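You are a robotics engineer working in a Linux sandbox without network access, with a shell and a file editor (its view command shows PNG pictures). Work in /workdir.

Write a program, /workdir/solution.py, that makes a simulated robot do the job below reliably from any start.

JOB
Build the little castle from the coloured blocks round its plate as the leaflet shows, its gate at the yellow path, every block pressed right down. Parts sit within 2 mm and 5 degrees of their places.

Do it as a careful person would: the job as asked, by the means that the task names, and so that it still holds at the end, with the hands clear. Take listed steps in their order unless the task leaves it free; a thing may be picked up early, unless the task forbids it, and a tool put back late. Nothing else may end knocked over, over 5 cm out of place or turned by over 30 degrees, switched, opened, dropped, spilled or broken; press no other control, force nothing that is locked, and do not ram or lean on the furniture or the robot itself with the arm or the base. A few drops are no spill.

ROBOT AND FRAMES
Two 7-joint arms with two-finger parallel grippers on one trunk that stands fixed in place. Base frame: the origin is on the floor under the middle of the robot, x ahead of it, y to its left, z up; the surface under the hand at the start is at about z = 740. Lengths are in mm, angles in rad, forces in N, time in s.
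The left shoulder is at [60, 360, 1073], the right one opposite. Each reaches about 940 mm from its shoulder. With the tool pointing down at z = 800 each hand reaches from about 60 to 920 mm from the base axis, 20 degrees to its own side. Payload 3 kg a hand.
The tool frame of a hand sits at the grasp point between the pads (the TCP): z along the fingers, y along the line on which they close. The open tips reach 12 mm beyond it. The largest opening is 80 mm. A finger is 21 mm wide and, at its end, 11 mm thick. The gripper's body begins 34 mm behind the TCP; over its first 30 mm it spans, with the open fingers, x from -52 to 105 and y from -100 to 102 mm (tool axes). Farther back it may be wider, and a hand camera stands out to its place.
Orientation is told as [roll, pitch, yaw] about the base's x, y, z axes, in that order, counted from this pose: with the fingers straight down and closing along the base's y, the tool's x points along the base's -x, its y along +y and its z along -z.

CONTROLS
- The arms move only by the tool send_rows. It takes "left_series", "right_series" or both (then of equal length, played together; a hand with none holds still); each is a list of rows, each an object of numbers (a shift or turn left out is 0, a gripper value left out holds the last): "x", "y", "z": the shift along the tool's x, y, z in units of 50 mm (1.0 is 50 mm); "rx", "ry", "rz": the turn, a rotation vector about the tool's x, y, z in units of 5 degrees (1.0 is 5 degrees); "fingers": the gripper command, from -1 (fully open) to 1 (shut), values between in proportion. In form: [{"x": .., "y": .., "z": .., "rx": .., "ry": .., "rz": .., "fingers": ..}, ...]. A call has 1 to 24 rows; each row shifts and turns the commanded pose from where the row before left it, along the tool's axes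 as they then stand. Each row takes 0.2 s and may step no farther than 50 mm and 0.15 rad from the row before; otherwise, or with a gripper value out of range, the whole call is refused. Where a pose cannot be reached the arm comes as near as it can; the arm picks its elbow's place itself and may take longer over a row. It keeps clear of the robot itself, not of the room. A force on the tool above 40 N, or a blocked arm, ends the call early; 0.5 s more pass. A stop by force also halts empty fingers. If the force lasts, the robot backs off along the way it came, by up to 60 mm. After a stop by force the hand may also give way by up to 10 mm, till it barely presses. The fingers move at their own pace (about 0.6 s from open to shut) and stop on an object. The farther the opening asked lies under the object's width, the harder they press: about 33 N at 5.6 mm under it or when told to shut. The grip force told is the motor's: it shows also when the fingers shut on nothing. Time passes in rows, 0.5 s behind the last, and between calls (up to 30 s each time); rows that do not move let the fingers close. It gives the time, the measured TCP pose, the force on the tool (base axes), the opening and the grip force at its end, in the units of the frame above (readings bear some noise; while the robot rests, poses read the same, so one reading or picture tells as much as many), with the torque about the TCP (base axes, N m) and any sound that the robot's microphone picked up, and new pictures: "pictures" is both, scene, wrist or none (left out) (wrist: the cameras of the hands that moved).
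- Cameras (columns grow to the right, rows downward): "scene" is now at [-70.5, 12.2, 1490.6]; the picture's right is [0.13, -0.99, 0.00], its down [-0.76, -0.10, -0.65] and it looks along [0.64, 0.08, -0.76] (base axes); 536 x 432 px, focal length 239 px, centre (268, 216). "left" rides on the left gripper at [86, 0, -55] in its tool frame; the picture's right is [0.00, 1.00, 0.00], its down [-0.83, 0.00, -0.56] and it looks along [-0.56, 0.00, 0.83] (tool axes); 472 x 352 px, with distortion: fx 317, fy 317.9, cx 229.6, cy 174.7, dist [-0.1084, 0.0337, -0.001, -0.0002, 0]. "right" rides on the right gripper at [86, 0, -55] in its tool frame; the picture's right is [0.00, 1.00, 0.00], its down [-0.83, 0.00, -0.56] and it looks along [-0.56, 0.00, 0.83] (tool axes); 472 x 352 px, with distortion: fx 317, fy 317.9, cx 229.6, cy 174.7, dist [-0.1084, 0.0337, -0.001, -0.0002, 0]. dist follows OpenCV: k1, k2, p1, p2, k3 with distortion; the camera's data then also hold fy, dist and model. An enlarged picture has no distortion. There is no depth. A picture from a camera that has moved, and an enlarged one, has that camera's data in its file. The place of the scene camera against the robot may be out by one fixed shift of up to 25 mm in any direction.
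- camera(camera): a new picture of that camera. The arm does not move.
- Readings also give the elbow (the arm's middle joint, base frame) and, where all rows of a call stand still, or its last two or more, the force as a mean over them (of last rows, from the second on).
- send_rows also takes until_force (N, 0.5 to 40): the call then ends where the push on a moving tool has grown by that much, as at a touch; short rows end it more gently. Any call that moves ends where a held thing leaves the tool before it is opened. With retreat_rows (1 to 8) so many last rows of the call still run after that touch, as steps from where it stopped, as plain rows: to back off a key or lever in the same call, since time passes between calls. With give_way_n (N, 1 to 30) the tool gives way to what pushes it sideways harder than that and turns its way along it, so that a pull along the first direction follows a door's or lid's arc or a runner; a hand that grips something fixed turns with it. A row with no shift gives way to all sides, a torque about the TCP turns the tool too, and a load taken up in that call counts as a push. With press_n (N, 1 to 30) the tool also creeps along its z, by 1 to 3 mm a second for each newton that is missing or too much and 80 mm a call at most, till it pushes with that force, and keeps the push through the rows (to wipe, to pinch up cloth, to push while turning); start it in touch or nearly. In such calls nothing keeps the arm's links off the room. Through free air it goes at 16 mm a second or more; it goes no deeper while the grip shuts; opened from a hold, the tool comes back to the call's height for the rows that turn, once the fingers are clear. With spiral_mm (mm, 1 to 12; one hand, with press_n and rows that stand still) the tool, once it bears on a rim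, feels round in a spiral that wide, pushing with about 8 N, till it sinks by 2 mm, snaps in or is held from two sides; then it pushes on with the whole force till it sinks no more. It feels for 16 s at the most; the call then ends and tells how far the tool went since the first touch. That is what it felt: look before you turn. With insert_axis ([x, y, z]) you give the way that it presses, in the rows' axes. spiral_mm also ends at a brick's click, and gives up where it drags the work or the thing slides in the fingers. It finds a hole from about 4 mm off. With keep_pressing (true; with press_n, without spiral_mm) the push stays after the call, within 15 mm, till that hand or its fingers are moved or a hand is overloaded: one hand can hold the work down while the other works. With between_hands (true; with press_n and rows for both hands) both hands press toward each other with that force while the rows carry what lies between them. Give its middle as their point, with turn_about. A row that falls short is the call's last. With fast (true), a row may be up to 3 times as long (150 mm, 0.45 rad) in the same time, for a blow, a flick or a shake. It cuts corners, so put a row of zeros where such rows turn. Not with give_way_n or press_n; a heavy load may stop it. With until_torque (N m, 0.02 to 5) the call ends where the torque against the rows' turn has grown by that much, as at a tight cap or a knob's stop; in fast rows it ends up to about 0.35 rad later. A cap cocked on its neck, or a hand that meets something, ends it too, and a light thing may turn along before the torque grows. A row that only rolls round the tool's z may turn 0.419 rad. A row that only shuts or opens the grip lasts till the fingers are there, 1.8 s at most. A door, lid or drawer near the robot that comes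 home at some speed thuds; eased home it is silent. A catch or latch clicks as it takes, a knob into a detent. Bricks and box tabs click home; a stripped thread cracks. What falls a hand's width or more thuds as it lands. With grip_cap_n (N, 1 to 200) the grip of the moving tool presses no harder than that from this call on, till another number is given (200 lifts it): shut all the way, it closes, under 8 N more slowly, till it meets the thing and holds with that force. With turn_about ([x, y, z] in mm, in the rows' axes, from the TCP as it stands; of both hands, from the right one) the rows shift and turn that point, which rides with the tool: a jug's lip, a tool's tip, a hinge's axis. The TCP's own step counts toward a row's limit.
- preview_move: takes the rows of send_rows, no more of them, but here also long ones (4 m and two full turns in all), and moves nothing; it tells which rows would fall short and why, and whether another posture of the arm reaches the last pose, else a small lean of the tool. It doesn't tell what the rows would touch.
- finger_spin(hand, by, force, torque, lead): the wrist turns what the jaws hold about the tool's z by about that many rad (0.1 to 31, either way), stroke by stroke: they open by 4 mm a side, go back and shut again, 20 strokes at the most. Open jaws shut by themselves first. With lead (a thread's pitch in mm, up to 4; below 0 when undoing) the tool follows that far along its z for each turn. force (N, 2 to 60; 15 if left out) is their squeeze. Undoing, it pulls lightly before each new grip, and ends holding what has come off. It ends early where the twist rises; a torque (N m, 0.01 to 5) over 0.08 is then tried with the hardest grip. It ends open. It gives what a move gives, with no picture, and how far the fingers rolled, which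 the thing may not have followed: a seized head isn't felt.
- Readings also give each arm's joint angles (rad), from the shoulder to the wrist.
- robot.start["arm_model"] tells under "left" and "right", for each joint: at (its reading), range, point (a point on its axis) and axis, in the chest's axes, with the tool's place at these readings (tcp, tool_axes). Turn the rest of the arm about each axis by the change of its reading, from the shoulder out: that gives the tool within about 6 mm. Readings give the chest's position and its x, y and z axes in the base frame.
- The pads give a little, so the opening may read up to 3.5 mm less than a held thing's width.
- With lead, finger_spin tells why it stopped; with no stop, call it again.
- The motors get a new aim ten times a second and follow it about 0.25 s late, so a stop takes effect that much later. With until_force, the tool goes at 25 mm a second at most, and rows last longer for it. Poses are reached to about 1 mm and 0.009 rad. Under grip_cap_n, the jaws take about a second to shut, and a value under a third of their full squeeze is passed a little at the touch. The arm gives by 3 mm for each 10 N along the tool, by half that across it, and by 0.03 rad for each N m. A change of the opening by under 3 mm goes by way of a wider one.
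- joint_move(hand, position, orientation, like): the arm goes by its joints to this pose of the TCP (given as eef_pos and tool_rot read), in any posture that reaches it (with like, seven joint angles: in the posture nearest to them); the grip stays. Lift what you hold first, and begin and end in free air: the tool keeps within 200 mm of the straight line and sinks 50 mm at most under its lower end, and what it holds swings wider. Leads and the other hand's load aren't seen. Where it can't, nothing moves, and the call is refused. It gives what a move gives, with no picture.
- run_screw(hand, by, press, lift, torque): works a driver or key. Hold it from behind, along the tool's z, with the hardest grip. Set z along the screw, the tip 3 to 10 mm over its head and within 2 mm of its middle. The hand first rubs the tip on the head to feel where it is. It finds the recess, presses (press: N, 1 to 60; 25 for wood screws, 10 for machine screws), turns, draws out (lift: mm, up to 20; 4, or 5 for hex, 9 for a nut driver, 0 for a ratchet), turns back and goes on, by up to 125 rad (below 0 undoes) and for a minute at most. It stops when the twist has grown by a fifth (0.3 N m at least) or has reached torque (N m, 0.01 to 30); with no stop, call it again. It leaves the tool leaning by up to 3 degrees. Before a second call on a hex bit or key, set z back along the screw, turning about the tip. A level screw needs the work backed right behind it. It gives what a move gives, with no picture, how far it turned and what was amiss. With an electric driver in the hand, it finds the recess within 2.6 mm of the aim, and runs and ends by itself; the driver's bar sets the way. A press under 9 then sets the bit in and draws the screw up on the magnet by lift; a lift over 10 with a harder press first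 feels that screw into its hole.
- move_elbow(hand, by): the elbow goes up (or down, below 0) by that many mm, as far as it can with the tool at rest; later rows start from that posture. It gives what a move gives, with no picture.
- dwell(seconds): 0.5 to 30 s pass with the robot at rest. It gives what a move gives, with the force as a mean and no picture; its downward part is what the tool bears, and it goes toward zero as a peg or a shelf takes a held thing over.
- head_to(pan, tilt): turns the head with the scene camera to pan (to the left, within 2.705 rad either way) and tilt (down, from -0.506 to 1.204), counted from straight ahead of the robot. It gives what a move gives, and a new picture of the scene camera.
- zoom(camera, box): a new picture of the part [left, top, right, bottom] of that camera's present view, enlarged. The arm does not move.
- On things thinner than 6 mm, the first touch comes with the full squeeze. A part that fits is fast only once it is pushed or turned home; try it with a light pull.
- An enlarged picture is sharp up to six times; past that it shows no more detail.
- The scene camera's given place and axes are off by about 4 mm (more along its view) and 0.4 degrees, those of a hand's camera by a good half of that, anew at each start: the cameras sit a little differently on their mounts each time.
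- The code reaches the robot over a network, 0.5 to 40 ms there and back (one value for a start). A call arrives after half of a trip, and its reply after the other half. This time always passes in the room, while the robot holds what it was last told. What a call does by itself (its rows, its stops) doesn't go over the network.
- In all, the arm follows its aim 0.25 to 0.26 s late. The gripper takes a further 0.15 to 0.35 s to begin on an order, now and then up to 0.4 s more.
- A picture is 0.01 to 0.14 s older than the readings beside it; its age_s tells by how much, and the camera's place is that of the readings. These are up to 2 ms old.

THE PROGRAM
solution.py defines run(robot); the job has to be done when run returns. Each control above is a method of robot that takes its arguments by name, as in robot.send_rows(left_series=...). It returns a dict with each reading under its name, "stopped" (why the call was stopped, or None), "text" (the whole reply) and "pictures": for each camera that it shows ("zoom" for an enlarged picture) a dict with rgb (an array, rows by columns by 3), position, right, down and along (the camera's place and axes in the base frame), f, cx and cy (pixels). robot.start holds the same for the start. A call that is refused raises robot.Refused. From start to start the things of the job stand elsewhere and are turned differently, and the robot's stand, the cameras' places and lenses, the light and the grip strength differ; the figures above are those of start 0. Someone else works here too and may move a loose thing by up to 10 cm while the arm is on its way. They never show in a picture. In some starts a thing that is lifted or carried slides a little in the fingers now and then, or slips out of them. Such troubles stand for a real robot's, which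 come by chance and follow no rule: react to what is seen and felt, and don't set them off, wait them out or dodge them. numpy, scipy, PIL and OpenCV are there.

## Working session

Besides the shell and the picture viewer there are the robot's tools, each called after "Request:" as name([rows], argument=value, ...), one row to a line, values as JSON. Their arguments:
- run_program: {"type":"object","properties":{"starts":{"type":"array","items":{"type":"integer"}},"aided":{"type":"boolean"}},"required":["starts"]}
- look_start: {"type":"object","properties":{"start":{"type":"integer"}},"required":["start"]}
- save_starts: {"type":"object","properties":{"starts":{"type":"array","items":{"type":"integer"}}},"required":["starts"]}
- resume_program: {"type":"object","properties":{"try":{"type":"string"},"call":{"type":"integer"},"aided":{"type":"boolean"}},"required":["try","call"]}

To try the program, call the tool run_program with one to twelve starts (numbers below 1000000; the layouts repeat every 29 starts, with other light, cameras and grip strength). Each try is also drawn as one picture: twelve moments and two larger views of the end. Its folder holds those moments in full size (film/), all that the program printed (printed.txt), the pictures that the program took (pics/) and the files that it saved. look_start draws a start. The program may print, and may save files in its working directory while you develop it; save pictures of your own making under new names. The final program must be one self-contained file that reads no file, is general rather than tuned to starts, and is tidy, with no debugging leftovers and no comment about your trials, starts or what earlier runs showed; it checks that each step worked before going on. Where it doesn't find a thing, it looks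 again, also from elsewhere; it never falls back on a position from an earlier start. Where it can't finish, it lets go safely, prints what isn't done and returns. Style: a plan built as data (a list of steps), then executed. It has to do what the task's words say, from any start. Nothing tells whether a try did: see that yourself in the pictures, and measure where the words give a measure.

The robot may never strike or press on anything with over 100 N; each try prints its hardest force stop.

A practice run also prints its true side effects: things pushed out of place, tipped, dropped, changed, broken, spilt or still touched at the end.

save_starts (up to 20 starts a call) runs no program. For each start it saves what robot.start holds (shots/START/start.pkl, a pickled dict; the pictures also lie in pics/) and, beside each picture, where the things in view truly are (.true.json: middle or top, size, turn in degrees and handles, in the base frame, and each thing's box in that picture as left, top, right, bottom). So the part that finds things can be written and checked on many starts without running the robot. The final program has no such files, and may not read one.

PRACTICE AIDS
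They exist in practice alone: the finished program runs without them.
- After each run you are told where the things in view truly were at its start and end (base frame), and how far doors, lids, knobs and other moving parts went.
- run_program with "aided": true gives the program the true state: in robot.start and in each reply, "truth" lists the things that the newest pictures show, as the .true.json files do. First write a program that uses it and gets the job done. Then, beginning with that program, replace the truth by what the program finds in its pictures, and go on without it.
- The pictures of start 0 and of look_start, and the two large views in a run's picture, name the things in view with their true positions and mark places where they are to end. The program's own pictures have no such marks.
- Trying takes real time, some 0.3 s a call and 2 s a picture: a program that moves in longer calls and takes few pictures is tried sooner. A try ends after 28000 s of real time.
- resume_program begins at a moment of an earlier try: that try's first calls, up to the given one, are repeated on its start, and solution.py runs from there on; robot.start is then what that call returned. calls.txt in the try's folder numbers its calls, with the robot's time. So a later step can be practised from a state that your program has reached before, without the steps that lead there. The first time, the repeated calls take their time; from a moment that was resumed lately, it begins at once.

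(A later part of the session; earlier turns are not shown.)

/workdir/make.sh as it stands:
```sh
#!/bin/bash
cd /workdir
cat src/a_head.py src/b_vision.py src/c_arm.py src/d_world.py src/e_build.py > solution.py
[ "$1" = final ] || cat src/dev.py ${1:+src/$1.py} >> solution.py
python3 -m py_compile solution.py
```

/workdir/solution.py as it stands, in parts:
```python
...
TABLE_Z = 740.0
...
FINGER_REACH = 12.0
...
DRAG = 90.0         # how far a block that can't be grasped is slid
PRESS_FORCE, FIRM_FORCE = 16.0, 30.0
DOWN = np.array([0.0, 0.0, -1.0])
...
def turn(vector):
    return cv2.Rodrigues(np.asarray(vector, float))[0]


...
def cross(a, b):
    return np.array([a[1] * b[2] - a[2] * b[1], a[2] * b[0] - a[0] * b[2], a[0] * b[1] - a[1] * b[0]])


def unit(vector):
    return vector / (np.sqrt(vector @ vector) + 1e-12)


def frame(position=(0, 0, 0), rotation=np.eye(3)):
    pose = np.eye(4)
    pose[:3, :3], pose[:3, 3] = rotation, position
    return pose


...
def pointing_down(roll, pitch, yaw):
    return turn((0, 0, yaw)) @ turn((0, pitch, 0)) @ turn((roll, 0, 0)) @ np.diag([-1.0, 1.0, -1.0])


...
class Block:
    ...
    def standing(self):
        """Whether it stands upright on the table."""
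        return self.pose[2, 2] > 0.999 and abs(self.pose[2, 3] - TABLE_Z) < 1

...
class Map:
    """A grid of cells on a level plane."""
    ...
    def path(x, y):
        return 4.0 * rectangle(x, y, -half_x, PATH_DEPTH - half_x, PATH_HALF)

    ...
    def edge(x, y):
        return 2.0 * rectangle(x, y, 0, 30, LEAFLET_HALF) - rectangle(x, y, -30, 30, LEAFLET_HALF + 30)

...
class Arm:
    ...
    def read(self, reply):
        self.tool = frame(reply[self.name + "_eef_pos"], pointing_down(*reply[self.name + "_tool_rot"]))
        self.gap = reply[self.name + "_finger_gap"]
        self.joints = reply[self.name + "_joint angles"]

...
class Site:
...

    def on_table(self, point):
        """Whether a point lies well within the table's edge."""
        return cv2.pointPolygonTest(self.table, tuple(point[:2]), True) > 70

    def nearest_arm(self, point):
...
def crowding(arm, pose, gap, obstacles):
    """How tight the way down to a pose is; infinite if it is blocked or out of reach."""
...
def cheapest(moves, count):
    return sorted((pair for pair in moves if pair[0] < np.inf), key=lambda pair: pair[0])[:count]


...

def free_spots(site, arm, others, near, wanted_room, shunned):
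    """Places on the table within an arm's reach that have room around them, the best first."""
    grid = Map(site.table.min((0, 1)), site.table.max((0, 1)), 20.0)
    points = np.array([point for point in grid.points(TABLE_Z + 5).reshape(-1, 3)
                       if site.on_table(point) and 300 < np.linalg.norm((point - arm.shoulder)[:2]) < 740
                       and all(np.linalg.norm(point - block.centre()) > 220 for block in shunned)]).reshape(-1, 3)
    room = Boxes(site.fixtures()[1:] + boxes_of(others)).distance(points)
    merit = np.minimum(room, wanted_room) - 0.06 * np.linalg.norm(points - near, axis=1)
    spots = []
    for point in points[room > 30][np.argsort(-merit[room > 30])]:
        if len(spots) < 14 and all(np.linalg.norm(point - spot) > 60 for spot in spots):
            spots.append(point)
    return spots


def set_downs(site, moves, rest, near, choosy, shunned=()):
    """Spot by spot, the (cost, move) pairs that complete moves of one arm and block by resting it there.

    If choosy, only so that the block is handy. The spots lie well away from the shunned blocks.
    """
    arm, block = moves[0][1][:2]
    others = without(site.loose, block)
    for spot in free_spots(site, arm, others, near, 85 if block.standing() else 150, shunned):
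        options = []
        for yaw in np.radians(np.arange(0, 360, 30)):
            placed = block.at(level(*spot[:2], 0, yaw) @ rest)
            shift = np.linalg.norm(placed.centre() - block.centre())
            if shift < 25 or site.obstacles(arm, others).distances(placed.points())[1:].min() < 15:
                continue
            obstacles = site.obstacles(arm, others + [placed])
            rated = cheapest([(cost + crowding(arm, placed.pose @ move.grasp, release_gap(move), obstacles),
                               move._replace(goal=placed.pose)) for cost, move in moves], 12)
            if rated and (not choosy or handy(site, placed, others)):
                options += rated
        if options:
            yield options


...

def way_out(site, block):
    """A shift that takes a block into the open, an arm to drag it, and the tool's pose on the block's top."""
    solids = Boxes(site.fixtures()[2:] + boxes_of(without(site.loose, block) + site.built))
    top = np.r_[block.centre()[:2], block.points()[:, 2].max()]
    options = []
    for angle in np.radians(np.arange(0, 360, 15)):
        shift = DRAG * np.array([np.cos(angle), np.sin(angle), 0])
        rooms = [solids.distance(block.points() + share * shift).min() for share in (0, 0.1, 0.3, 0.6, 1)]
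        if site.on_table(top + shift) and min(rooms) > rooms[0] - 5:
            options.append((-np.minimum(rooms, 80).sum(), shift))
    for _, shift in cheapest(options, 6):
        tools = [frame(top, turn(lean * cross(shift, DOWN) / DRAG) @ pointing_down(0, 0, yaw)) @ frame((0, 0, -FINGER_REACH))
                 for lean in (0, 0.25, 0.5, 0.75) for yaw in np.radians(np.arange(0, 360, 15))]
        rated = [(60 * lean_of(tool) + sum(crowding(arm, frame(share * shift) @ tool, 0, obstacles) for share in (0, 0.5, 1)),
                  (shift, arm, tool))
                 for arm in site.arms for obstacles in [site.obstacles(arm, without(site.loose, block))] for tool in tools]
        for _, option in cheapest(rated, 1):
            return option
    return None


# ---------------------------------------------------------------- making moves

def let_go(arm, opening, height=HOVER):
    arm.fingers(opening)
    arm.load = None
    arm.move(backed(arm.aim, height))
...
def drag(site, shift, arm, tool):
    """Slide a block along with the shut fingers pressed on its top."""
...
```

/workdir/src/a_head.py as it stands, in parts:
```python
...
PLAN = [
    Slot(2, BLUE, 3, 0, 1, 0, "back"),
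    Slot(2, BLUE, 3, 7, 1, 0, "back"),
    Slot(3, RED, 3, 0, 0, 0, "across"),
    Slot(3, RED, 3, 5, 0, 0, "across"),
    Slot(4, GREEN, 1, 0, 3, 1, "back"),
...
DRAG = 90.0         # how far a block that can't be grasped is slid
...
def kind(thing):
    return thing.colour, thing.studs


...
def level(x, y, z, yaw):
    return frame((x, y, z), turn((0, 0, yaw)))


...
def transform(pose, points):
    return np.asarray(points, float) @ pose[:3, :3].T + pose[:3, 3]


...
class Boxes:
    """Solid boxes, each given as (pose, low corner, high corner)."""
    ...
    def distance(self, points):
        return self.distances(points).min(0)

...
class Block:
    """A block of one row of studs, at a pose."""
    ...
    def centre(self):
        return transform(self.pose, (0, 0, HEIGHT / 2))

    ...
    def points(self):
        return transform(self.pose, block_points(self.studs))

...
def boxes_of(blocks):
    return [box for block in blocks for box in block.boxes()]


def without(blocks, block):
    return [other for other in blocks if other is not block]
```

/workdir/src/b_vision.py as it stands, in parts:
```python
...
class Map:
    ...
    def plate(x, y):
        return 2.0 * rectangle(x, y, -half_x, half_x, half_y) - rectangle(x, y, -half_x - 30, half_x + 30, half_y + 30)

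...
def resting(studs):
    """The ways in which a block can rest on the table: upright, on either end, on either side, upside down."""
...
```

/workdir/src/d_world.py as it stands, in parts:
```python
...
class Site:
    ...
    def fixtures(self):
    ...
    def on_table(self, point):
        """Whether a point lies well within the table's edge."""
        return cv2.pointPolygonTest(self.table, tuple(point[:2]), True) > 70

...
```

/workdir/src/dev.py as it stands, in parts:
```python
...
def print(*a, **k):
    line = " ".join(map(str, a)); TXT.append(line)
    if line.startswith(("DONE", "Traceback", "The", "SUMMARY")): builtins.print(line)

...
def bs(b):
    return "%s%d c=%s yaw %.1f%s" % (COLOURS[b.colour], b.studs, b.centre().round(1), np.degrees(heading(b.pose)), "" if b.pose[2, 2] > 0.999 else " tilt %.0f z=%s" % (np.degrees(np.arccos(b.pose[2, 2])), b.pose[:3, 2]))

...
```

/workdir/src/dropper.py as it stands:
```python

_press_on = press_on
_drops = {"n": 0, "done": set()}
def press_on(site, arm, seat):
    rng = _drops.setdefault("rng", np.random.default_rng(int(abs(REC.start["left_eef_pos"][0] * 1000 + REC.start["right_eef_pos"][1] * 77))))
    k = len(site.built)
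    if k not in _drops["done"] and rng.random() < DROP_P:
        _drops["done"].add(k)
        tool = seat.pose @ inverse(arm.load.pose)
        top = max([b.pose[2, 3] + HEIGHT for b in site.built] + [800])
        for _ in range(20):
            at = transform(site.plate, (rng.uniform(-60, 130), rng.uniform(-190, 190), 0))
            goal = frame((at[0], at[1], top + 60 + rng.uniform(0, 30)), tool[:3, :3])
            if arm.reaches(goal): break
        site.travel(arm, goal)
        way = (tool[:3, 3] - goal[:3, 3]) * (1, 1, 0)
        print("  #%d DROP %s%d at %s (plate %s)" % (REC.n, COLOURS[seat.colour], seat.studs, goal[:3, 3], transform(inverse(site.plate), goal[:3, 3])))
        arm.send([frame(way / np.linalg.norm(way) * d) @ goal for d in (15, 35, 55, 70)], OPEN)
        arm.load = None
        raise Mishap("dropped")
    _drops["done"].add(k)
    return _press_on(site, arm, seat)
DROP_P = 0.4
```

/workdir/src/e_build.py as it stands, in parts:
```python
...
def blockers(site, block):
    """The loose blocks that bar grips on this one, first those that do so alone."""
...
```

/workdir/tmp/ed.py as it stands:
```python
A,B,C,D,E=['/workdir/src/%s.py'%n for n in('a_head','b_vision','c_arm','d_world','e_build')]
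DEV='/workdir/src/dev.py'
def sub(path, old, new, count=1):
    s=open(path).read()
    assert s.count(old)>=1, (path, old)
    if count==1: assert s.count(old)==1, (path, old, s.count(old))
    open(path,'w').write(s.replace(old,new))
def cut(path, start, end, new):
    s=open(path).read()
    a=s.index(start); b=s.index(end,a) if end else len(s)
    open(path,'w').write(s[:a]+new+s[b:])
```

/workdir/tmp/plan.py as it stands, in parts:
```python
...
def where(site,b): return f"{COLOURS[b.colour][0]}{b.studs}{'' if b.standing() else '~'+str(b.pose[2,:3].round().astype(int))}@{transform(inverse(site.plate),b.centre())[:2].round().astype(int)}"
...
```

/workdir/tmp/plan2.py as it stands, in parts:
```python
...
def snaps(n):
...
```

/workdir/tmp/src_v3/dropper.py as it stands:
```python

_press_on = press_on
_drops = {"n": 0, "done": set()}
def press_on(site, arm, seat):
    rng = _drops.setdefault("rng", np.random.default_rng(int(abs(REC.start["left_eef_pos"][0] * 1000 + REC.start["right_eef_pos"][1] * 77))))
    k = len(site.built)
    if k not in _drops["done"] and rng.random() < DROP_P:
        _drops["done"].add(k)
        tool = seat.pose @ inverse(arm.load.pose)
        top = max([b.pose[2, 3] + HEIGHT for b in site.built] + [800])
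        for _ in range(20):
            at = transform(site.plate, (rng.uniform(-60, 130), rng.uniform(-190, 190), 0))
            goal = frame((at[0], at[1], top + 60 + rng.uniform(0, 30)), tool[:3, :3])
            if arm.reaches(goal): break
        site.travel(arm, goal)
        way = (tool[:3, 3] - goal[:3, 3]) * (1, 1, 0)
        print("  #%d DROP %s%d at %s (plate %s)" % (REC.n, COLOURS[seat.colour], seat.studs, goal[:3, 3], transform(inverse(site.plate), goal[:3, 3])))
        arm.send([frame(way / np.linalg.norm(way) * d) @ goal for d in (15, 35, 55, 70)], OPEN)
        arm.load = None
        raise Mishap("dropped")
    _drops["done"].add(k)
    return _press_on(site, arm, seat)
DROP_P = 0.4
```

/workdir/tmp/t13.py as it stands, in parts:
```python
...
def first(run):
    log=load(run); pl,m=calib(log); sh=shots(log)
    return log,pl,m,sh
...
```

```bash
cd /workdir/tmp && sleep 570; cat p1.txt p2.txt | cut -c1-330 | grep "^[7-9] \|^19 "; cat q1.txt q2.txt | cut -c1-400
```

```text
7 [ 488.3 -160. ] 112s gaps [ 3.   5.5 11.5 11.5] 0:r y2@[ -57 -212]>y2@[  87 -340] 0/0 18s | 0:r y2@[135  95]>y2@[227 140] 0/0 25s | 0:r y1@[ 114 -107]>y1@[ 287 -300] 0/0 19s
8 [ 488.3 -160. ] 205s gaps [ 7.4 11.1 11.5 11.8] 0:r b2@[-113  148]>b2@[-53 300] 0/0 51s | 0:r b2@[117 -99]>b2@[ 107 -360] 0/0 39s | 0:l y1@[-37 191]>y1@[-53 440] 8/8 60s
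9 [ 538.3 -110. ] 134s gaps [ 2.8  5.2  7.4 10.5] 0:r y1@[ -18 -194]>y1@[ 147 -340] 0/0 29s | 14:r y2@[256  46]>y2@[207  20] 15/15 18s
19 [ 588.3 -110. ] 119s gaps [ 3.3  3.7  4.1 10.5] 0:l g1@[  8 186]>g1@[-53 320] 0/0 24s | 14:r y2@[225  57]>y2@[187 -80] 8/8 24s
0 L 0 k 13 y1~[0 1 0]@[128  98] OK 16s 13:l y1~[0 1 0]@[128  98]>y1~[0 1 0]@[171 272] 0/0 10s | 13:l y1~[0 1 0]@[171 272]>y1@[187 340] 52/38 4s
2 L 4 k 13 y1~[1 0 0]@[-21 202] OK 16s 13:l y1~[1 0 0]@[-21 202]>y1~[1 0 0]@[107 369] 52/52 11s | 13:l y1~[1 0 0]@[107 369]>y1@[127 420] 30/60 3s
4 L 8 k 10 r4~[ 0  0 -1]@[222 -15] OK 6s 10:r r4~[ 0  0 -1]@[222 -15]>r4~[1 0 0]@[ 267 -449] 22/68 2s | 10:r r4~[1 0 0]@[ 267 -449]>r4@[ 267 -440] 30/60 3s
6 L 11 k 6 y2~[ 0 -1  0]@[258 222] OK 11s 6:l y2~[ 0 -1  0]@[258 222]>y2~[ 0 -1  0]@[ 62 448] 15/15 6s | 6:l y2~[ 0 -1  0]@[ 62 448]>y2@[147 440] 30/60 2s
8 L 0 k 10 r4~[1 0 0]@[ 249 -113] OK 5s 10:r r4~[1 0 0]@[ 249 -113]>r4@[ 267 -360] 60/30 2s
10 L 4 k 11 b2~[ 0  0 -1]@[-49 217] OK 27s 11:l b2~[ 0  0 -1]@[-49 217]>b2~[ 0  0 -1]@[207 420] 15/15 19s | 11:l b2~[ 0  0 -1]@[207 420]>b2~[-1  0  0]@[207 349] 38/52 3s | 11:l b2~[-1  0  0]@[207 349]>b2@[207 420] 45/45 4s
12 L 8 k 10 r4~[1 0 0]@[ 236 -214] OK 8s 10:r r4~[1 0 0]@[ 236 -214]>r4@[ 287 -380] 45/45 6s
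14 L 11 k 1 b3~[ 0 -1  0]@[-116 -220] OK 7s 1:l b3~[ 0 -1  0]@[-116 -220]>b3~[-1  0  0]@[178 240] 30/60 1s | 1:r b3~[-1  0  0]@[178 240]>b3@[ 187 -480] 52/38 4s
16 L 0 k 8 g2~[ 0 -1  0]@[  32 -275] OK 15s 8:r g2~[ 0 -1  0]@[  32 -275]>g2~[ 0 -1  0]@[  67 -429] 0/0 7s | 8:r g2~[ 0 -1  0]@[  67 -429]>g2@[  87 -480] 30/60 5s
18 L 4 k 13 y1~[0 1 0]@[ 155 -152] OK 2s 13:r y1~[0 1 0]@[ 155 -152]>y1@[ 167 -280] 30/60 1s
20 L 8 k 13 y1~[1 0 0]@[264 128] OK 9s 13:r y1~[1 0 0]@[264 128]>y1~[1 0 0]@[ 98 300] 0/0 6s | 13:r y1~[1 0 0]@[ 98 300]>y1@[ 27 300] 30/60 1s
22 L 11 k 11 b2~[1 0 0]@[ 116 -295] OK 5s 11:r b2~[1 0 0]@[ 116 -295]>b2@[ 147 -400] 38/52 2s
24 L 0 k 4 g1~[1 0 0]@[139 -62] OK 48s 4:l b2@[141  -9]>b2@[207 220] 0/0 32s | 4:r g1~[1 0 0]@[139 -62]>g1~[1 0 0]@[ 147 -429] 15/15 9s | 4:r g1~[1 0 0]@[ 147 -429]>g1@[ 167 -480] 30/60 4s
26 L 4 k 13 y1~[0 1 0]@[178  34] OK 9s 13:r y1~[0 1 0]@[178  34]>y1~[0 1 0]@[ 171 -288] 15/15 7s | 13:r y1~[0 1 0]@[ 171 -288]>y1@[ 187 -340] 30/60 1s
28 L 8 k 10 r4~[ 0 -1  0]@[213 184] OK 11s 10:l r4~[ 0 -1  0]@[213 184]>r4~[ 0 -1  0]@[167 289] 0/0 6s | 10:l r4~[ 0 -1  0]@[167 289]>r4~[-1  0  0]@[159 284] 22/68 1s | 10:l r4~[-1  0  0]@[159 284]>r4@[167 280] 30/60 3s
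30 L 11 k 1 b3~[-1  0  0]@[  33 -277] OK 4s 1:r b3~[-1  0  0]@[  33 -277]>b3@[ 187 -480] 30/60 1s
32 L 0 k 13 y1~[-1  0  0]@[  39 -227] OK 16s 13:l y1~[-1  0  0]@[  39 -227]>y1~[-1  0  0]@[ -25 -296] 52/52 12s | 13:r y1~[-1  0  0]@[ -25 -296]>y1@[ -13 -360] 30/60 2s
34 L 4 k 1 b3@[221  14] OK 16s 1:r b3@[221  14]>b3@[ 207 -340] 8/8 13s
36 L 8 k 4 g1~[-1  0  0]@[ 17 263] OK 14s 4:l g1~[-1  0  0]@[ 17 263]>g1~[-1  0  0]@[279 336] 8/8 8s | 4:l g1~[-1  0  0]@[279 336]>g1@[187 220] 30/60 3s
1 L 3 k 6 y2~[ 0 -1  0]@[ 238 -226] OK 23s 6:r y2~[ 0 -1  0]@[ 238 -226]>y2~[ 0 -1  0]@[ 238 -500] 8/8 10s | 6:r y2~[ 0 -1  0]@[ 238 -500]>y2@[ 187 -520] 30/60 5s
3 L 5 k 11 b2@[-38 199] OK 19s 11:l b2@[-38 199]>b2@[  7 240] 7/7 16s
5 L 10 k 10 r4~[ 0 -1  0]@[ 124 -184] OK 5s 10:r r4~[ 0 -1  0]@[ 124 -184]>r4~[-1  0  0]@[ -25 -296] 23/68 1s | 10:r r4~[-1  0  0]@[ -25 -296]>r4@[ -33 -300] 60/30 3s
7 L 12 k 14 y2~[0 1 0]@[250 196] OK 2s 14:l y2~[0 1 0]@[250 196]>y2@[167 280] 30/60 1s
9 L 3 k 6 y2~[ 0 -1  0]@[ 227 -321] OK 10s 6:r y2~[ 0 -1  0]@[ 227 -321]>y2~[-1  0  0]@[ 115 -504] 22/68 2s | 6:r y2~[-1  0  0]@[ 115 -504]>y2@[ 167 -520] 30/60 5s
11 L 5 k 1 b3~[-1  0  0]@[ 108 -180] OK 7s 1:r b3~[-1  0  0]@[ 108 -180]>b3@[ 327 -380] 30/60 4s
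13 L 10 k 13 y1~[ 0 -1  0]@[-23 215] OK 5s 13:r y1~[ 0 -1  0]@[-23 215]>y1@[-53 300] 52/38 4s
15 L 12 k 14 y2~[0 1 0]@[ 239 -121] OK 6s 14:r y2~[0 1 0]@[ 239 -121]>y2~[-1  0  0]@[ 179 -436] 23/68 3s | 14:r y2~[-1  0  0]@[ 179 -436]>y2@[ 127 -420] 30/60 2s
17 L 3 k 10 r4~[ 0 -1  0]@[248  43] BAD 24s FAIL red 4-stud block the hands can't get at the block
19 L 5 k 10 r4~[0 1 0]@[234 -33] OK 21s 10:r r4~[0 1 0]@[234 -33]>r4~[0 1 0]@[ 171 -272] 0/0 9s | 10:r r4~[0 1 0]@[ 171 -272]>r4~[-1  0  0]@[ 175 -284] 23/68 4s | 10:r r4~[-1  0  0]@[ 175 -284]>r4@[ 167 -280] 45/45 6s
21 L 10 k 3 r3~[ 0 -1  0]@[ -47 -200] OK 33s 3:r g2@[ -57 -295]>g2@[  67 -400] 0/0 19s | 3:r r3~[ 0 -1  0]@[ -47 -200]>r3~[ 0 -1  0]@[ -13 -571] 0/0 6s | 3:r r3~[ 0 -1  0]@[ -13 -571]>r3~[-1  0  0]@[  -5 -584] 22/68 1s | 3:r r3~[-1  0  0]@[  -5 -584]>r3@[ -53 -600] 30/60 5s
23 L 12 k 1 b3~[0 1 0]@[ 151 -317] OK 8s 1:r b3~[0 1 0]@[ 151 -317]>b3~[1 0 0]@[ 158 -400] 30/60 2s | 1:r b3~[1 0 0]@[ 158 -400]>b3@[ 147 -460] 30/60 4s
25 L 3 k 8 g2~[-1  0  0]@[-137 -182] OK 150s 8:r g2~[-1  0  0]@[-137 -182]>g2~[-1  0  0]@[ -44 -500] 15/15 142s | 8:r g2~[-1  0  0]@[ -44 -500]>g2@[   7 -520] 60/30 5s
27 L 5 k 1 b3~[0 1 0]@[234 182] OK 16s 1:l b3~[0 1 0]@[234 182]>b3~[0 1 0]@[339 384] 0/0 5s | 1:l b3~[0 1 0]@[339 384]>b3~[-1  0  0]@[339 384] 23/68 3s | 1:l b3~[-1  0  0]@[339 384]>b3@[327 440] 30/60 4s
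29 L 10 k 14 y2@[249  72] OK 7s 14:r y2@[249  72]>y2@[187 -80] 22/22 6s
31 L 12 k 8 g2~[ 0  0 -1]@[-61 316] OK 11s 8:r g2~[ 0  0 -1]@[-61 316]>g2~[ 0 -1  0]@[ 147 -469] 30/60 5s | 8:r g2~[ 0 -1  0]@[ 147 -469]>g2@[ 127 -520] 30/60 4s
33 L 3 k 13 y1~[0 1 0]@[  78 -189] OK 13s 13:r y1~[0 1 0]@[  78 -189]>y1~[0 1 0]@[  82 -308] 30/30 8s | 13:r y1~[0 1 0]@[  82 -308]>y1@[  67 -360] 30/60 4s
35 L 5 k 1 b3~[1 0 0]@[   1 -332] OK 27s 1:r b3~[1 0 0]@[   1 -332]>b3~[1 0 0]@[ -41 -544] 0/0 12s | 1:r b3~[1 0 0]@[ -41 -544]>b3@[ -53 -600] 45/45 12s
37 L 10 k 1 b3~[0 1 0]@[ -99 -215] OK 11s 1:r b3~[0 1 0]@[ -99 -215]>b3~[0 1 0]@[ 107 -489] 7/7 3s | 1:r b3~[0 1 0]@[ 107 -489]>b3~[-1  0  0]@[  99 -476] 23/68 2s | 1:r b3~[-1  0  0]@[  99 -476]>b3@[  87 -540] 30/60 3s
```

```bash
cd /workdir/tmp && cat q1.txt q2.txt | cut -c1-400 | awk '$1>37'; cat > plan3.py <<'EOF'
import sys; seed=int(sys.argv[1]); sys.argv[1]='0,0'
from plan2 import *
rng=np.random.default_rng(seed); n=[0,3,4,5,8,10,11,12][seed%8]
site,sn=snaps(n); k=int(rng.choice([1,1,2,3,4,6,8,10,10,11,13,14]))
site.loose,site.built=([Block(*b) for b in l] for l in sn[k-1])
b=[b for b in site.loose if kind(b)==kind(PLAN[k])][0]
solids=Boxes(site.fixtures()[1:]+boxes_of(without(site.loose,b)+site.built))
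rest=resting(b.studs)[rng.choice([0,1,2,3,4,3,4,5])]
while True:
    p=transform(site.plate,(rng.uniform(-130,260),rng.uniform(-330,330),0))
    b.pose=level(p[0],p[1],0,rng.uniform(0,7))@rest
    d=solids.distance(b.points()).min()
    if 0<d<40: break
print(bs(b),site.plate[:3,3],[where(site,o) for o in site.loose],d)
block=b
solids = Boxes(site.fixtures()[2:] + boxes_of(without(site.loose, block) + site.built))
top = np.r_[block.centre()[:2], block.points()[:, 2].max()]
for angle in np.radians(np.arange(0, 360, 15)):
    shift = DRAG * np.array([np.cos(angle), np.sin(angle), 0])
    rooms = [solids.distance(block.points() + share * shift).min() for share in (0, 0.1, 0.3, 0.6, 1)]
    print(np.degrees(angle).round(),np.round(rooms),site.on_table(top+shift))
print([where(site,o) for o in S.blockers(site,b)])
EOF
python3 plan3.py 17
```

```text
39 L 12 k 14 y2~[ 0 -1  0]@[ 88 197] OK 7s 14:l y2~[ 0 -1  0]@[ 88 197]>y2~[1 0 0]@[ 95 296] 52/38 3s | 14:l y2~[1 0 0]@[ 95 296]>y2@[147 320] 30/60 3s
red4 c=[ 735.8 -117.4  756. ] yaw 95.0 tilt 90 z=[-1.   -0.09  0.  ] [ 488.3 -160.   749. ] ['r4~[ 0 -1  0]@[248  43]', 'b2@[  2 248]', 'b2@[193  -8]', 'y1@[-117  275]', 'y2@[187 120]', 'y1@[ 187 -140]'] 12.700931454598685
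0.0 [ 13.  15.  -2. -18. -47.] True
15.0 [ 13.  15.  -1. -16. -46.] True
30.0 [ 13.  16.   1. -12. -39.] True
45.0 [ 13.  16.   5.  -7. -26.] True
60.0 [ 13.  14.  10.  -2. -11.] True
75.0 [13. 11.  7. 10.  1.] True
90.0 [13.  9.  0. -1.  1.] True
105.0 [ 13.   7.  -5.  -9. -14.] True
120.0 [ 13.   6. -10. -12. -11.] True
135.0 [ 13.   5. -12. -15.  -8.] True
150.0 [ 13.   5. -13. -12. -14.] True
165.0 [ 13.   4. -12. -15. -15.] True
180.0 [ 13.   4. -13. -15. -15.] True
195.0 [ 13.   4. -13.  -8. -15.] True
210.0 [ 13.   4. -11.  -8. -11.] True
225.0 [13.  5. -8. -8. -8.] True
240.0 [ 13.   7.  -3. -16.  -8.] True
255.0 [ 13.   9.   3.  -6. -16.] True
270.0 [13. 11. 10.  8.  5.] True
285.0 [13. 14. 17. 10.  1.] True
300.0 [ 13.  16.  10.  -2. -11.] True
315.0 [ 13.  18.   5.  -7. -26.] True
330.0 [ 13.  16.   1. -12. -39.] True
345.0 [ 13.  15.  -1. -16. -46.] True
[]
```

```bash
cd /workdir/tmp && pkill -f plan2.py; python3 - <<'EOF'
from ed import *
cut(E,'def way_out(','# ---------------------------------------------------------------- making moves','''def way_out(site, block):
    """A shift that takes a block into the open, an arm to drag it, and the tool's pose on the block's top."""
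    others = without(site.loose, block)
    fixed, loose = Boxes(site.fixtures()[2:] + boxes_of(site.built)), Boxes(site.fixtures()[2:] + boxes_of(others))
    top = np.r_[block.centre()[:2], block.points()[:, 2].max()]
    yaws, shifts = np.radians(np.arange(0, 360, 15)), []
    for shift in DRAG * np.c_[np.cos(yaws), np.sin(yaws), 0 * yaws]:
        track = [block.points() + share * shift for share in (0, 0.1, 0.3, 0.6, 1)]
        rooms, gaps = ([solids.distance(points).min() for points in track] for solids in (fixed, loose))
        if site.on_table(top + shift) and min(rooms) > min(rooms[0] - 3, 10):
            shifts.append((-np.minimum(rooms, 90).sum() - np.minimum(gaps, 20).sum(), shift))
    for _, shift in cheapest(shifts, 6):
        options = []
        for arm in site.arms:
            obstacles = site.obstacles(arm, others)
            for lean, yaw in itertools.product((0, 0.25, 0.5, 0.75), yaws):
                rotation = turn(lean * unit(cross(shift, DOWN))) @ pointing_down(0, 0, yaw)
                tool = frame(top - FINGER_REACH * rotation[:, 2], rotation)
                cost = sum(crowding(arm, frame(share * shift) @ tool, 0, obstacles) for share in (0, 0.5, 1))
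                options.append((cost + 60 * lean, (shift, arm, tool)))
        for _, option in cheapest(options, 1):
            return option
    return None


''')
cut(E,'def free_spots(','def set_downs','''def free_spots(site, arm, others, near, wanted_room, shunned):
    """Places on the table within an arm's reach that have room around them, the best first."""
    points = Map(site.table.min((0, 1)), site.table.max((0, 1)), 20.0).points(TABLE_Z + 5).reshape(-1, 3)
    room = Boxes(site.fixtures()[1:] + boxes_of(others)).distance(points)
    margin = np.array([site.margin(point) for point in points])
    radius = np.linalg.norm((points - arm.shoulder)[:, :2], axis=1)
    merit = np.minimum(room, wanted_room) + 0.4 * np.minimum(margin, 150) - 0.06 * np.linalg.norm(points - near, axis=1)
    fitting = (room > 30) & (margin > MARGIN) & (radius > 300) & (radius < 740)
    for block in shunned:
        fitting &= np.linalg.norm(points - block.centre(), axis=1) > 220
    spots = []
    for point in points[fitting][np.argsort(-merit[fitting])]:
        if len(spots) < 14 and all(np.linalg.norm(point - spot) > 60 for spot in spots):
            spots.append(point)
    return spots


''')
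sub(E,'site.on_table(top + shift) and','site.margin(top + shift) > MARGIN and')
sub(D,'''    def on_table(self, point):
        """Whether a point lies well within the table's edge."""
        return cv2.pointPolygonTest(self.table, tuple(point[:2]), True) > 70
''','''    def margin(self, point):
        """How far a point lies within the table's edge."""
        return cv2.pointPolygonTest(self.table, tuple(point[:2]), True)
''')
sub(A,'''PRESS_FORCE, FIRM_FORCE''','''MARGIN = 70.0       # from the table's edge to where a block may be put
PRESS_FORCE, FIRM_FORCE''')
s=open('/workdir/src/dropper.py').read()
s+='''
_free_up = free_up
def free_up(site, block):
    if not block.standing() and not _drops.get("dragged"):
        _drops["dragged"] = True
        way = way_out(site, block)
        if way:
            drag(site, *way)
            return True
    return _free_up(site, block)
'''
open('/workdir/src/dropper.py','w').write(s)
EOF
cd .. && ./make.sh && cd tmp && python3 plan2.py 17,18; python3 - <<'EOF'
import sys; sys.path.insert(0,'/workdir')
from solution import *
s=np.array([90.,0,0]); R=turn(0.5*unit(cross(s,DOWN)))@pointing_down(0,0,0); print(R[:,2])
EOF
cd .. && ./make.sh dropper
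```

```text
17 L 3 k 10 r4~[ 0 -1  0]@[248  43] OK 72s DRAG r4~[ 0 -1  0]@[248  43]>r4~[ 0 -1  0]@[161  66] lean 0.00 32s | 10:r b2@[193  -8]>b2@[ 147 -240] 0/0 31s | 10:r r4~[ 0 -1  0]@[161  66]>r4~[-1  0  0]@[ 258 -380] 22/68 2s | 10:r r4~[-1  0  0]@[ 258 -380]>r4@[ 267 -380] 30/60 4s
```

Request:
run_program(starts=[58,61,66,68,69,76], aided=true)

```text
start 58: the program ran to its end; ended at 1600 s after 696 calls; force stops 0; side effects: castle block on the floor; castle block is still touched; picture: runs/020_start58/film.png
truly, at the start (base frame, mm): three-stud castle block middle [720.0, 294.0, 769.0], turned -69.0 degrees; three-stud castle block middle [706.0, -397.0, 769.0], turned 137.0 degrees; three-stud castle block middle [505.0, -219.0, 769.0], turned -98.0 degrees; three-stud castle block middle [449.0, 474.0, 769.0], turned 31.0 degrees; two-stud castle block middle [443.0, -200.0, 769.0], turned -94.0 degrees; two-stud castle block middle [743.0, 103.0, 769.0], turned -98.0 degrees; one-stud castle block middle [464.0, 248.0, 769.0], turned -79.0 degrees; one-stud castle block middle [702.0, -70.0, 769.0], turned 105.0 degrees; two-stud castle block middle [591.0, 336.0, 769.0], turned -80.0 degrees; two-stud castle block middle [402.0, -301.0, 769.0], turned 46.0 degrees; four-stud castle block middle [729.0, -185.0, 769.0], turned -67.0 degrees; two-stud castle block middle [629.0, 153.0, 769.0], turned -93.0 degrees; two-stud castle block middle [629.0, 31.0, 769.0], turned -86.0 degrees; one-stud castle block middle [608.0, -96.0, 769.0], turned -109.0 degrees; one-stud castle block middle [383.0, 314.0, 769.0], turned -134.0 degrees; two-stud castle block middle [672.0, 460.0, 769.0], turned -75.0 degrees
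truly, at the end (base frame, mm): three-stud castle block middle [516.0, 155.0, 778.0], turned 0.0 degrees; three-stud castle block middle [516.0, -76.0, 778.0], turned -180.0 degrees; three-stud castle block middle [451.0, -43.0, 778.0], turned -90.0 degrees; three-stud castle block middle [451.0, 123.0, 778.0], turned -90.0 degrees; two-stud castle block middle [467.0, -76.0, 818.0], turned -180.0 degrees; one-stud castle block middle [549.0, 155.0, 818.0], turned 0.0 degrees; one-stud castle block middle [550.0, -76.0, 818.0], turned -180.0 degrees; two-stud castle block middle [740.0, -425.0, 997.0], turned -177.0 degrees; two-stud castle block middle [397.0, -315.0, 769.0], turned 46.0 degrees; four-stud castle block middle [729.0, -185.0, 769.0], turned -67.0 degrees; two-stud castle block middle [655.0, 160.0, 769.0], turned 0.0 degrees; two-stud castle block middle [699.0, 34.0, 769.0], turned -103.0 degrees; one-stud castle block middle [555.0, -361.0, 769.0], turned -150.0 degrees; one-stud castle block middle [384.0, 326.0, 769.0], turned -135.0 degrees; two-stud castle block middle [467.0, 155.0, 818.0], turned 0.0 degrees; one-stud castle block middle [623.0, -265.0, 769.0], turned -69.0 degrees
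The right hand is not at its rest: stopped in row 3 (right hand): the arm was blocked (hand on something outside); the commanded pose is now the measured one.
SUMMARY mishaps 31, not done 9
DONE calls 696 sim 1600 s real 1775 s cpu 441 s

start 61: the program ran to its end; ended at 1272 s after 515 calls; force stops 0; side effects: castle block is still touched; picture: runs/020_start61/film.png
truly, at the start (base frame, mm): three-stud castle block middle [724.0, 76.0, 769.0], turned -157.0 degrees; three-stud castle block middle [634.0, -613.0, 769.0], turned 36.0 degrees; three-stud castle block middle [514.0, -384.0, 769.0], turned -113.0 degrees; three-stud castle block middle [535.0, 257.0, 769.0], turned 37.0 degrees; two-stud castle block middle [438.0, -415.0, 769.0], turned -73.0 degrees; two-stud castle block middle [644.0, -58.0, 769.0], turned -88.0 degrees; one-stud castle block middle [487.0, 11.0, 769.0], turned -62.0 degrees; one-stud castle block middle [615.0, -200.0, 769.0], turned 74.0 degrees; two-stud castle block middle [584.0, 83.0, 769.0], turned -106.0 degrees; two-stud castle block middle [517.0, -487.0, 769.0], turned -58.0 degrees; four-stud castle block middle [663.0, -451.0, 769.0], turned -89.0 degrees; two-stud castle block middle [490.0, 88.0, 769.0], turned -109.0 degrees; two-stud castle block middle [681.0, -168.0, 769.0], turned -89.0 degrees; one-stud castle block middle [598.0, -351.0, 769.0], turned -102.0 degrees; one-stud castle block middle [371.0, 115.0, 769.0], turned -90.0 degrees; two-stud castle block middle [660.0, 193.0, 769.0], turned -116.0 degrees
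truly, at the end (base frame, mm): three-stud castle block middle [517.0, -275.0, 778.0], turned 0.0 degrees; three-stud castle block middle [517.0, -44.0, 778.0], turned 0.0 degrees; three-stud castle block middle [451.0, -242.0, 778.0], turned -90.0 degrees; three-stud castle block middle [451.0, -77.0, 778.0], turned 90.0 degrees; two-stud castle block middle [438.0, -415.0, 769.0], turned -73.0 degrees; two-stud castle block middle [655.0, -19.0, 769.0], turned -150.0 degrees; one-stud castle block middle [487.0, 11.0, 769.0], turned -62.0 degrees; one-stud castle block middle [670.0, -656.0, 1025.0], turned -116.0 degrees; two-stud castle block middle [584.0, 83.0, 769.0], turned -106.0 degrees; two-stud castle block middle [517.0, -487.0, 769.0], turned -58.0 degrees; four-stud castle block middle [663.0, -451.0, 769.0], turned -89.0 degrees; two-stud castle block middle [490.0, 88.0, 769.0], turned -109.0 degrees; two-stud castle block middle [776.0, -539.0, 769.0], turned -30.0 degrees; one-stud castle block middle [655.0, -300.0, 769.0], turned -120.0 degrees; one-stud castle block middle [371.0, 115.0, 769.0], turned -90.0 degrees; two-stud castle block middle [660.0, 193.0, 769.0], turned -116.0 degrees
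The right hand is not at its rest: stopped in row 3 (right hand): the arm was blocked; the commanded pose is now the measured one.
SUMMARY mishaps 35, not done 13
DONE calls 515 sim 1272 s real 1429 s cpu 394 s

start 66: the program ran to its end; ended at 1079 s after 399 calls; force stops 0; side effects: castle block is still touched; picture: runs/020_start66/film.png
truly, at the start (base frame, mm): three-stud castle block middle [663.0, 110.0, 769.0], turned -74.0 degrees; three-stud castle block middle [562.0, -650.0, 769.0], turned -42.0 degrees; three-stud castle block middle [515.0, -391.0, 769.0], turned -87.0 degrees; three-stud castle block middle [530.0, 204.0, 769.0], turned 0.0 degrees; two-stud castle block middle [407.0, -346.0, 769.0], turned -110.0 degrees; two-stud castle block middle [693.0, -77.0, 769.0], turned -99.0 degrees; one-stud castle block middle [500.0, 90.0, 769.0], turned -57.0 degrees; one-stud castle block middle [623.0, -166.0, 769.0], turned -82.0 degrees; two-stud castle block middle [575.0, 53.0, 769.0], turned -75.0 degrees; two-stud castle block middle [465.0, -531.0, 769.0], turned -32.0 degrees; four-stud castle block middle [678.0, -438.0, 769.0], turned -75.0 degrees; two-stud castle block middle [375.0, -12.0, 769.0], turned -96.0 degrees; two-stud castle block middle [605.0, -259.0, 769.0], turned -101.0 degrees; one-stud castle block middle [702.0, -290.0, 769.0], turned -87.0 degrees; one-stud castle block middle [451.0, 31.0, 769.0], turned -113.0 degrees; two-stud castle block middle [651.0, 269.0, 769.0], turned -111.0 degrees
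truly, at the end (base frame, mm): three-stud castle block middle [517.0, -275.0, 778.0], turned 0.0 degrees; three-stud castle block middle [517.0, -44.0, 778.0], turned 0.0 degrees; three-stud castle block middle [515.0, -391.0, 769.0], turned -87.0 degrees; three-stud castle block middle [516.0, -642.0, 1000.0], turned -45.0 degrees; two-stud castle block middle [407.0, -346.0, 769.0], turned -110.0 degrees; two-stud castle block middle [693.0, -77.0, 769.0], turned -99.0 degrees; one-stud castle block middle [500.0, 90.0, 769.0], turned -57.0 degrees; one-stud castle block middle [623.0, -166.0, 769.0], turned -82.0 degrees; two-stud castle block middle [575.0, 53.0, 769.0], turned -75.0 degrees; two-stud castle block middle [465.0, -531.0, 769.0], turned -32.0 degrees; four-stud castle block middle [678.0, -438.0, 769.0], turned -75.0 degrees; two-stud castle block middle [636.0, -581.0, 769.0], turned -150.0 degrees; two-stud castle block middle [755.0, -599.0, 769.0], turned -120.0 degrees; one-stud castle block middle [702.0, -290.0, 769.0], turned -87.0 degrees; one-stud castle block middle [634.0, -21.0, 769.0], turned -60.0 degrees; two-stud castle block middle [651.0, 269.0, 769.0], turned -111.0 degrees
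The right hand is not at its rest: stopped in row 3 (right hand): the arm was blocked; the commanded pose is now the measured one.
SUMMARY mishaps 32, not done 15
DONE calls 399 sim 1079 s real 1404 s cpu 465 s

start 68: the program ran to its end; ended at 4105 s after 1827 calls; force stops 0; side effects: castle block on the floor; picture: runs/020_start68/film.png
truly, at the start (base frame, mm): three-stud castle block middle [704.0, 37.0, 769.0], turned -84.0 degrees; three-stud castle block middle [697.0, -568.0, 769.0], turned 99.0 degrees; three-stud castle block middle [629.0, -322.0, 769.0], turned -89.0 degrees; three-stud castle block middle [579.0, 294.0, 769.0], turned 8.0 degrees; two-stud castle block middle [495.0, -277.0, 769.0], turned -27.0 degrees; two-stud castle block middle [806.0, 82.0, 769.0], turned 179.0 degrees; one-stud castle block middle [562.0, 74.0, 769.0], turned -46.0 degrees; one-stud castle block middle [822.0, -275.0, 769.0], turned 85.0 degrees; two-stud castle block middle [679.0, 186.0, 769.0], turned -95.0 degrees; two-stud castle block middle [531.0, -405.0, 769.0], turned 8.0 degrees; four-stud castle block middle [760.0, -246.0, 769.0], turned -80.0 degrees; two-stud castle block middle [603.0, 150.0, 769.0], turned -84.0 degrees; two-stud castle block middle [794.0, -86.0, 769.0], turned -112.0 degrees; one-stud castle block middle [691.0, -287.0, 769.0], turned -98.0 degrees; one-stud castle block middle [499.0, 222.0, 769.0], turned 20.0 degrees; two-stud castle block middle [724.0, 318.0, 769.0], turned -73.0 degrees
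truly, at the end (base frame, mm): three-stud castle block middle [617.0, 6.0, 778.0], turned 0.0 degrees; three-stud castle block middle [617.0, -225.0, 778.0], turned -180.0 degrees; three-stud castle block middle [551.0, -27.0, 778.0], turned -90.0 degrees; three-stud castle block middle [660.0, -660.0, 16.0], turned -107.0 degrees; two-stud castle block middle [594.0, -568.0, 769.0], turned 0.0 degrees; two-stud castle block middle [806.0, 82.0, 769.0], turned 179.0 degrees; one-stud castle block middle [562.0, 74.0, 769.0], turned -46.0 degrees; one-stud castle block middle [822.0, -275.0, 769.0], turned 85.0 degrees; two-stud castle block middle [679.0, 186.0, 769.0], turned -95.0 degrees; two-stud castle block middle [531.0, -405.0, 769.0], turned 8.0 degrees; four-stud castle block middle [760.0, -246.0, 769.0], turned -80.0 degrees; two-stud castle block middle [603.0, 150.0, 769.0], turned -84.0 degrees; two-stud castle block middle [794.0, -86.0, 769.0], turned -112.0 degrees; one-stud castle block middle [795.0, -410.0, 769.0], turned -30.0 degrees; one-stud castle block middle [499.0, 222.0, 769.0], turned 20.0 degrees; two-stud castle block middle [724.0, 318.0, 769.0], turned -73.0 degrees
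SUMMARY mishaps 33, not done 14
DONE calls 1827 sim 4104 s real 4522 s cpu 1606 s

start 69: the program ran to its end; ended at 4254 s after 1724 calls; force stops 0; side effects: none; picture: runs/020_start69/film.png
truly, at the start (base frame, mm): three-stud castle block middle [732.0, 173.0, 769.0], turned -79.0 degrees; three-stud castle block middle [715.0, -502.0, 769.0], turned 78.0 degrees; three-stud castle block middle [748.0, -179.0, 769.0], turned -114.0 degrees; three-stud castle block middle [676.0, 351.0, 769.0], turned 21.0 degrees; two-stud castle block middle [558.0, -316.0, 769.0], turned -70.0 degrees; two-stud castle block middle [845.0, -37.0, 769.0], turned -107.0 degrees; one-stud castle block middle [532.0, 154.0, 769.0], turned -72.0 degrees; one-stud castle block middle [820.0, -112.0, 769.0], turned 23.0 degrees; two-stud castle block middle [652.0, 222.0, 769.0], turned 90.0 degrees; two-stud castle block middle [596.0, -453.0, 769.0], turned -42.0 degrees; four-stud castle block middle [807.0, -313.0, 769.0], turned -117.0 degrees; two-stud castle block middle [602.0, 132.0, 769.0], turned -65.0 degrees; two-stud castle block middle [750.0, -32.0, 769.0], turned -58.0 degrees; one-stud castle block middle [602.0, -240.0, 769.0], turned -114.0 degrees; one-stud castle block middle [528.0, 309.0, 769.0], turned -113.0 degrees; two-stud castle block middle [911.0, 257.0, 769.0], turned -132.0 degrees
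truly, at the end (base frame, mm): three-stud castle block middle [616.0, -176.0, 778.0], turned -180.0 degrees; three-stud castle block middle [617.0, 56.0, 778.0], turned 0.0 degrees; three-stud castle block middle [551.0, -143.0, 778.0], turned -90.0 degrees; three-stud castle block middle [551.0, 23.0, 778.0], turned 90.0 degrees; two-stud castle block middle [567.0, 56.0, 818.0], turned 0.0 degrees; two-stud castle block middle [567.0, -176.0, 818.0], turned -180.0 degrees; one-stud castle block middle [650.0, 56.0, 818.0], turned 0.0 degrees; one-stud castle block middle [649.0, -176.0, 818.0], turned 0.0 degrees; two-stud castle block middle [926.0, -531.0, 756.0], turned 17.0 degrees; two-stud castle block middle [551.0, 6.0, 818.0], turned -90.0 degrees; four-stud castle block middle [807.0, -313.0, 769.0], turned -117.0 degrees; two-stud castle block middle [796.0, 301.0, 769.0], turned -1.0 degrees; two-stud castle block middle [713.0, -441.0, 769.0], turned 180.0 degrees; one-stud castle block middle [614.0, -581.0, 769.0], turned -118.0 degrees; one-stud castle block middle [528.0, 309.0, 769.0], turned -113.0 degrees; two-stud castle block middle [911.0, 257.0, 769.0], turned -132.0 degrees
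SUMMARY mishaps 36, not done 8
DONE calls 1724 sim 4252 s real 4310 s cpu 1293 s

start 76: the program ran to its end; ended at 5003 s after 2528 calls; force stops 0; side effects: castle block on the floor; picture: runs/020_start76/film.png
truly, at the start (base frame, mm): three-stud castle block middle [624.0, 211.0, 769.0], turned -64.0 degrees; three-stud castle block middle [448.0, -500.0, 769.0], turned -31.0 degrees; three-stud castle block middle [450.0, -261.0, 769.0], turned -93.0 degrees; three-stud castle block middle [492.0, 309.0, 769.0], turned 16.0 degrees; two-stud castle block middle [345.0, -234.0, 769.0], turned -3.0 degrees; two-stud castle block middle [547.0, 107.0, 769.0], turned -86.0 degrees; one-stud castle block middle [335.0, 181.0, 769.0], turned -76.0 degrees; one-stud castle block middle [620.0, -145.0, 769.0], turned -97.0 degrees; two-stud castle block middle [512.0, 227.0, 769.0], turned -86.0 degrees; two-stud castle block middle [339.0, -442.0, 769.0], turned -32.0 degrees; four-stud castle block middle [646.0, -268.0, 769.0], turned -112.0 degrees; two-stud castle block middle [464.0, 137.0, 769.0], turned -81.0 degrees; two-stud castle block middle [637.0, -52.0, 769.0], turned -114.0 degrees; one-stud castle block middle [574.0, -256.0, 769.0], turned -89.0 degrees; one-stud castle block middle [346.0, 283.0, 769.0], turned -136.0 degrees; two-stud castle block middle [612.0, 358.0, 769.0], turned -88.0 degrees
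truly, at the end (base frame, mm): three-stud castle block middle [466.0, 56.0, 778.0], turned -180.0 degrees; three-stud castle block middle [467.0, -175.0, 778.0], turned 0.0 degrees; three-stud castle block middle [401.0, -142.0, 778.0], turned -90.0 degrees; three-stud castle block middle [400.0, 23.0, 778.0], turned 90.0 degrees; two-stud castle block middle [417.0, -175.0, 818.0], turned 0.0 degrees; two-stud castle block middle [705.0, 299.0, 769.0], turned 0.0 degrees; one-stud castle block middle [499.0, 56.0, 818.0], turned -90.0 degrees; one-stud castle block middle [500.0, -175.0, 818.0], turned -90.0 degrees; two-stud castle block middle [401.0, 6.0, 818.0], turned -90.0 degrees; two-stud castle block middle [401.0, -126.0, 818.0], turned -90.0 degrees; four-stud castle block middle [401.0, -60.0, 858.0], turned -90.0 degrees; two-stud castle block middle [547.0, 32.0, 16.0], turned 9.0 degrees; two-stud castle block middle [401.0, 39.0, 858.0], turned -90.0 degrees; one-stud castle block middle [574.0, -256.0, 769.0], turned -89.0 degrees; one-stud castle block middle [346.0, 283.0, 769.0], turned -136.0 degrees; two-stud castle block middle [417.0, 56.0, 818.0], turned 0.0 degrees
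SUMMARY mishaps 41, not done 5
DONE calls 2528 sim 5002 s real 4965 s cpu 1329 s
```

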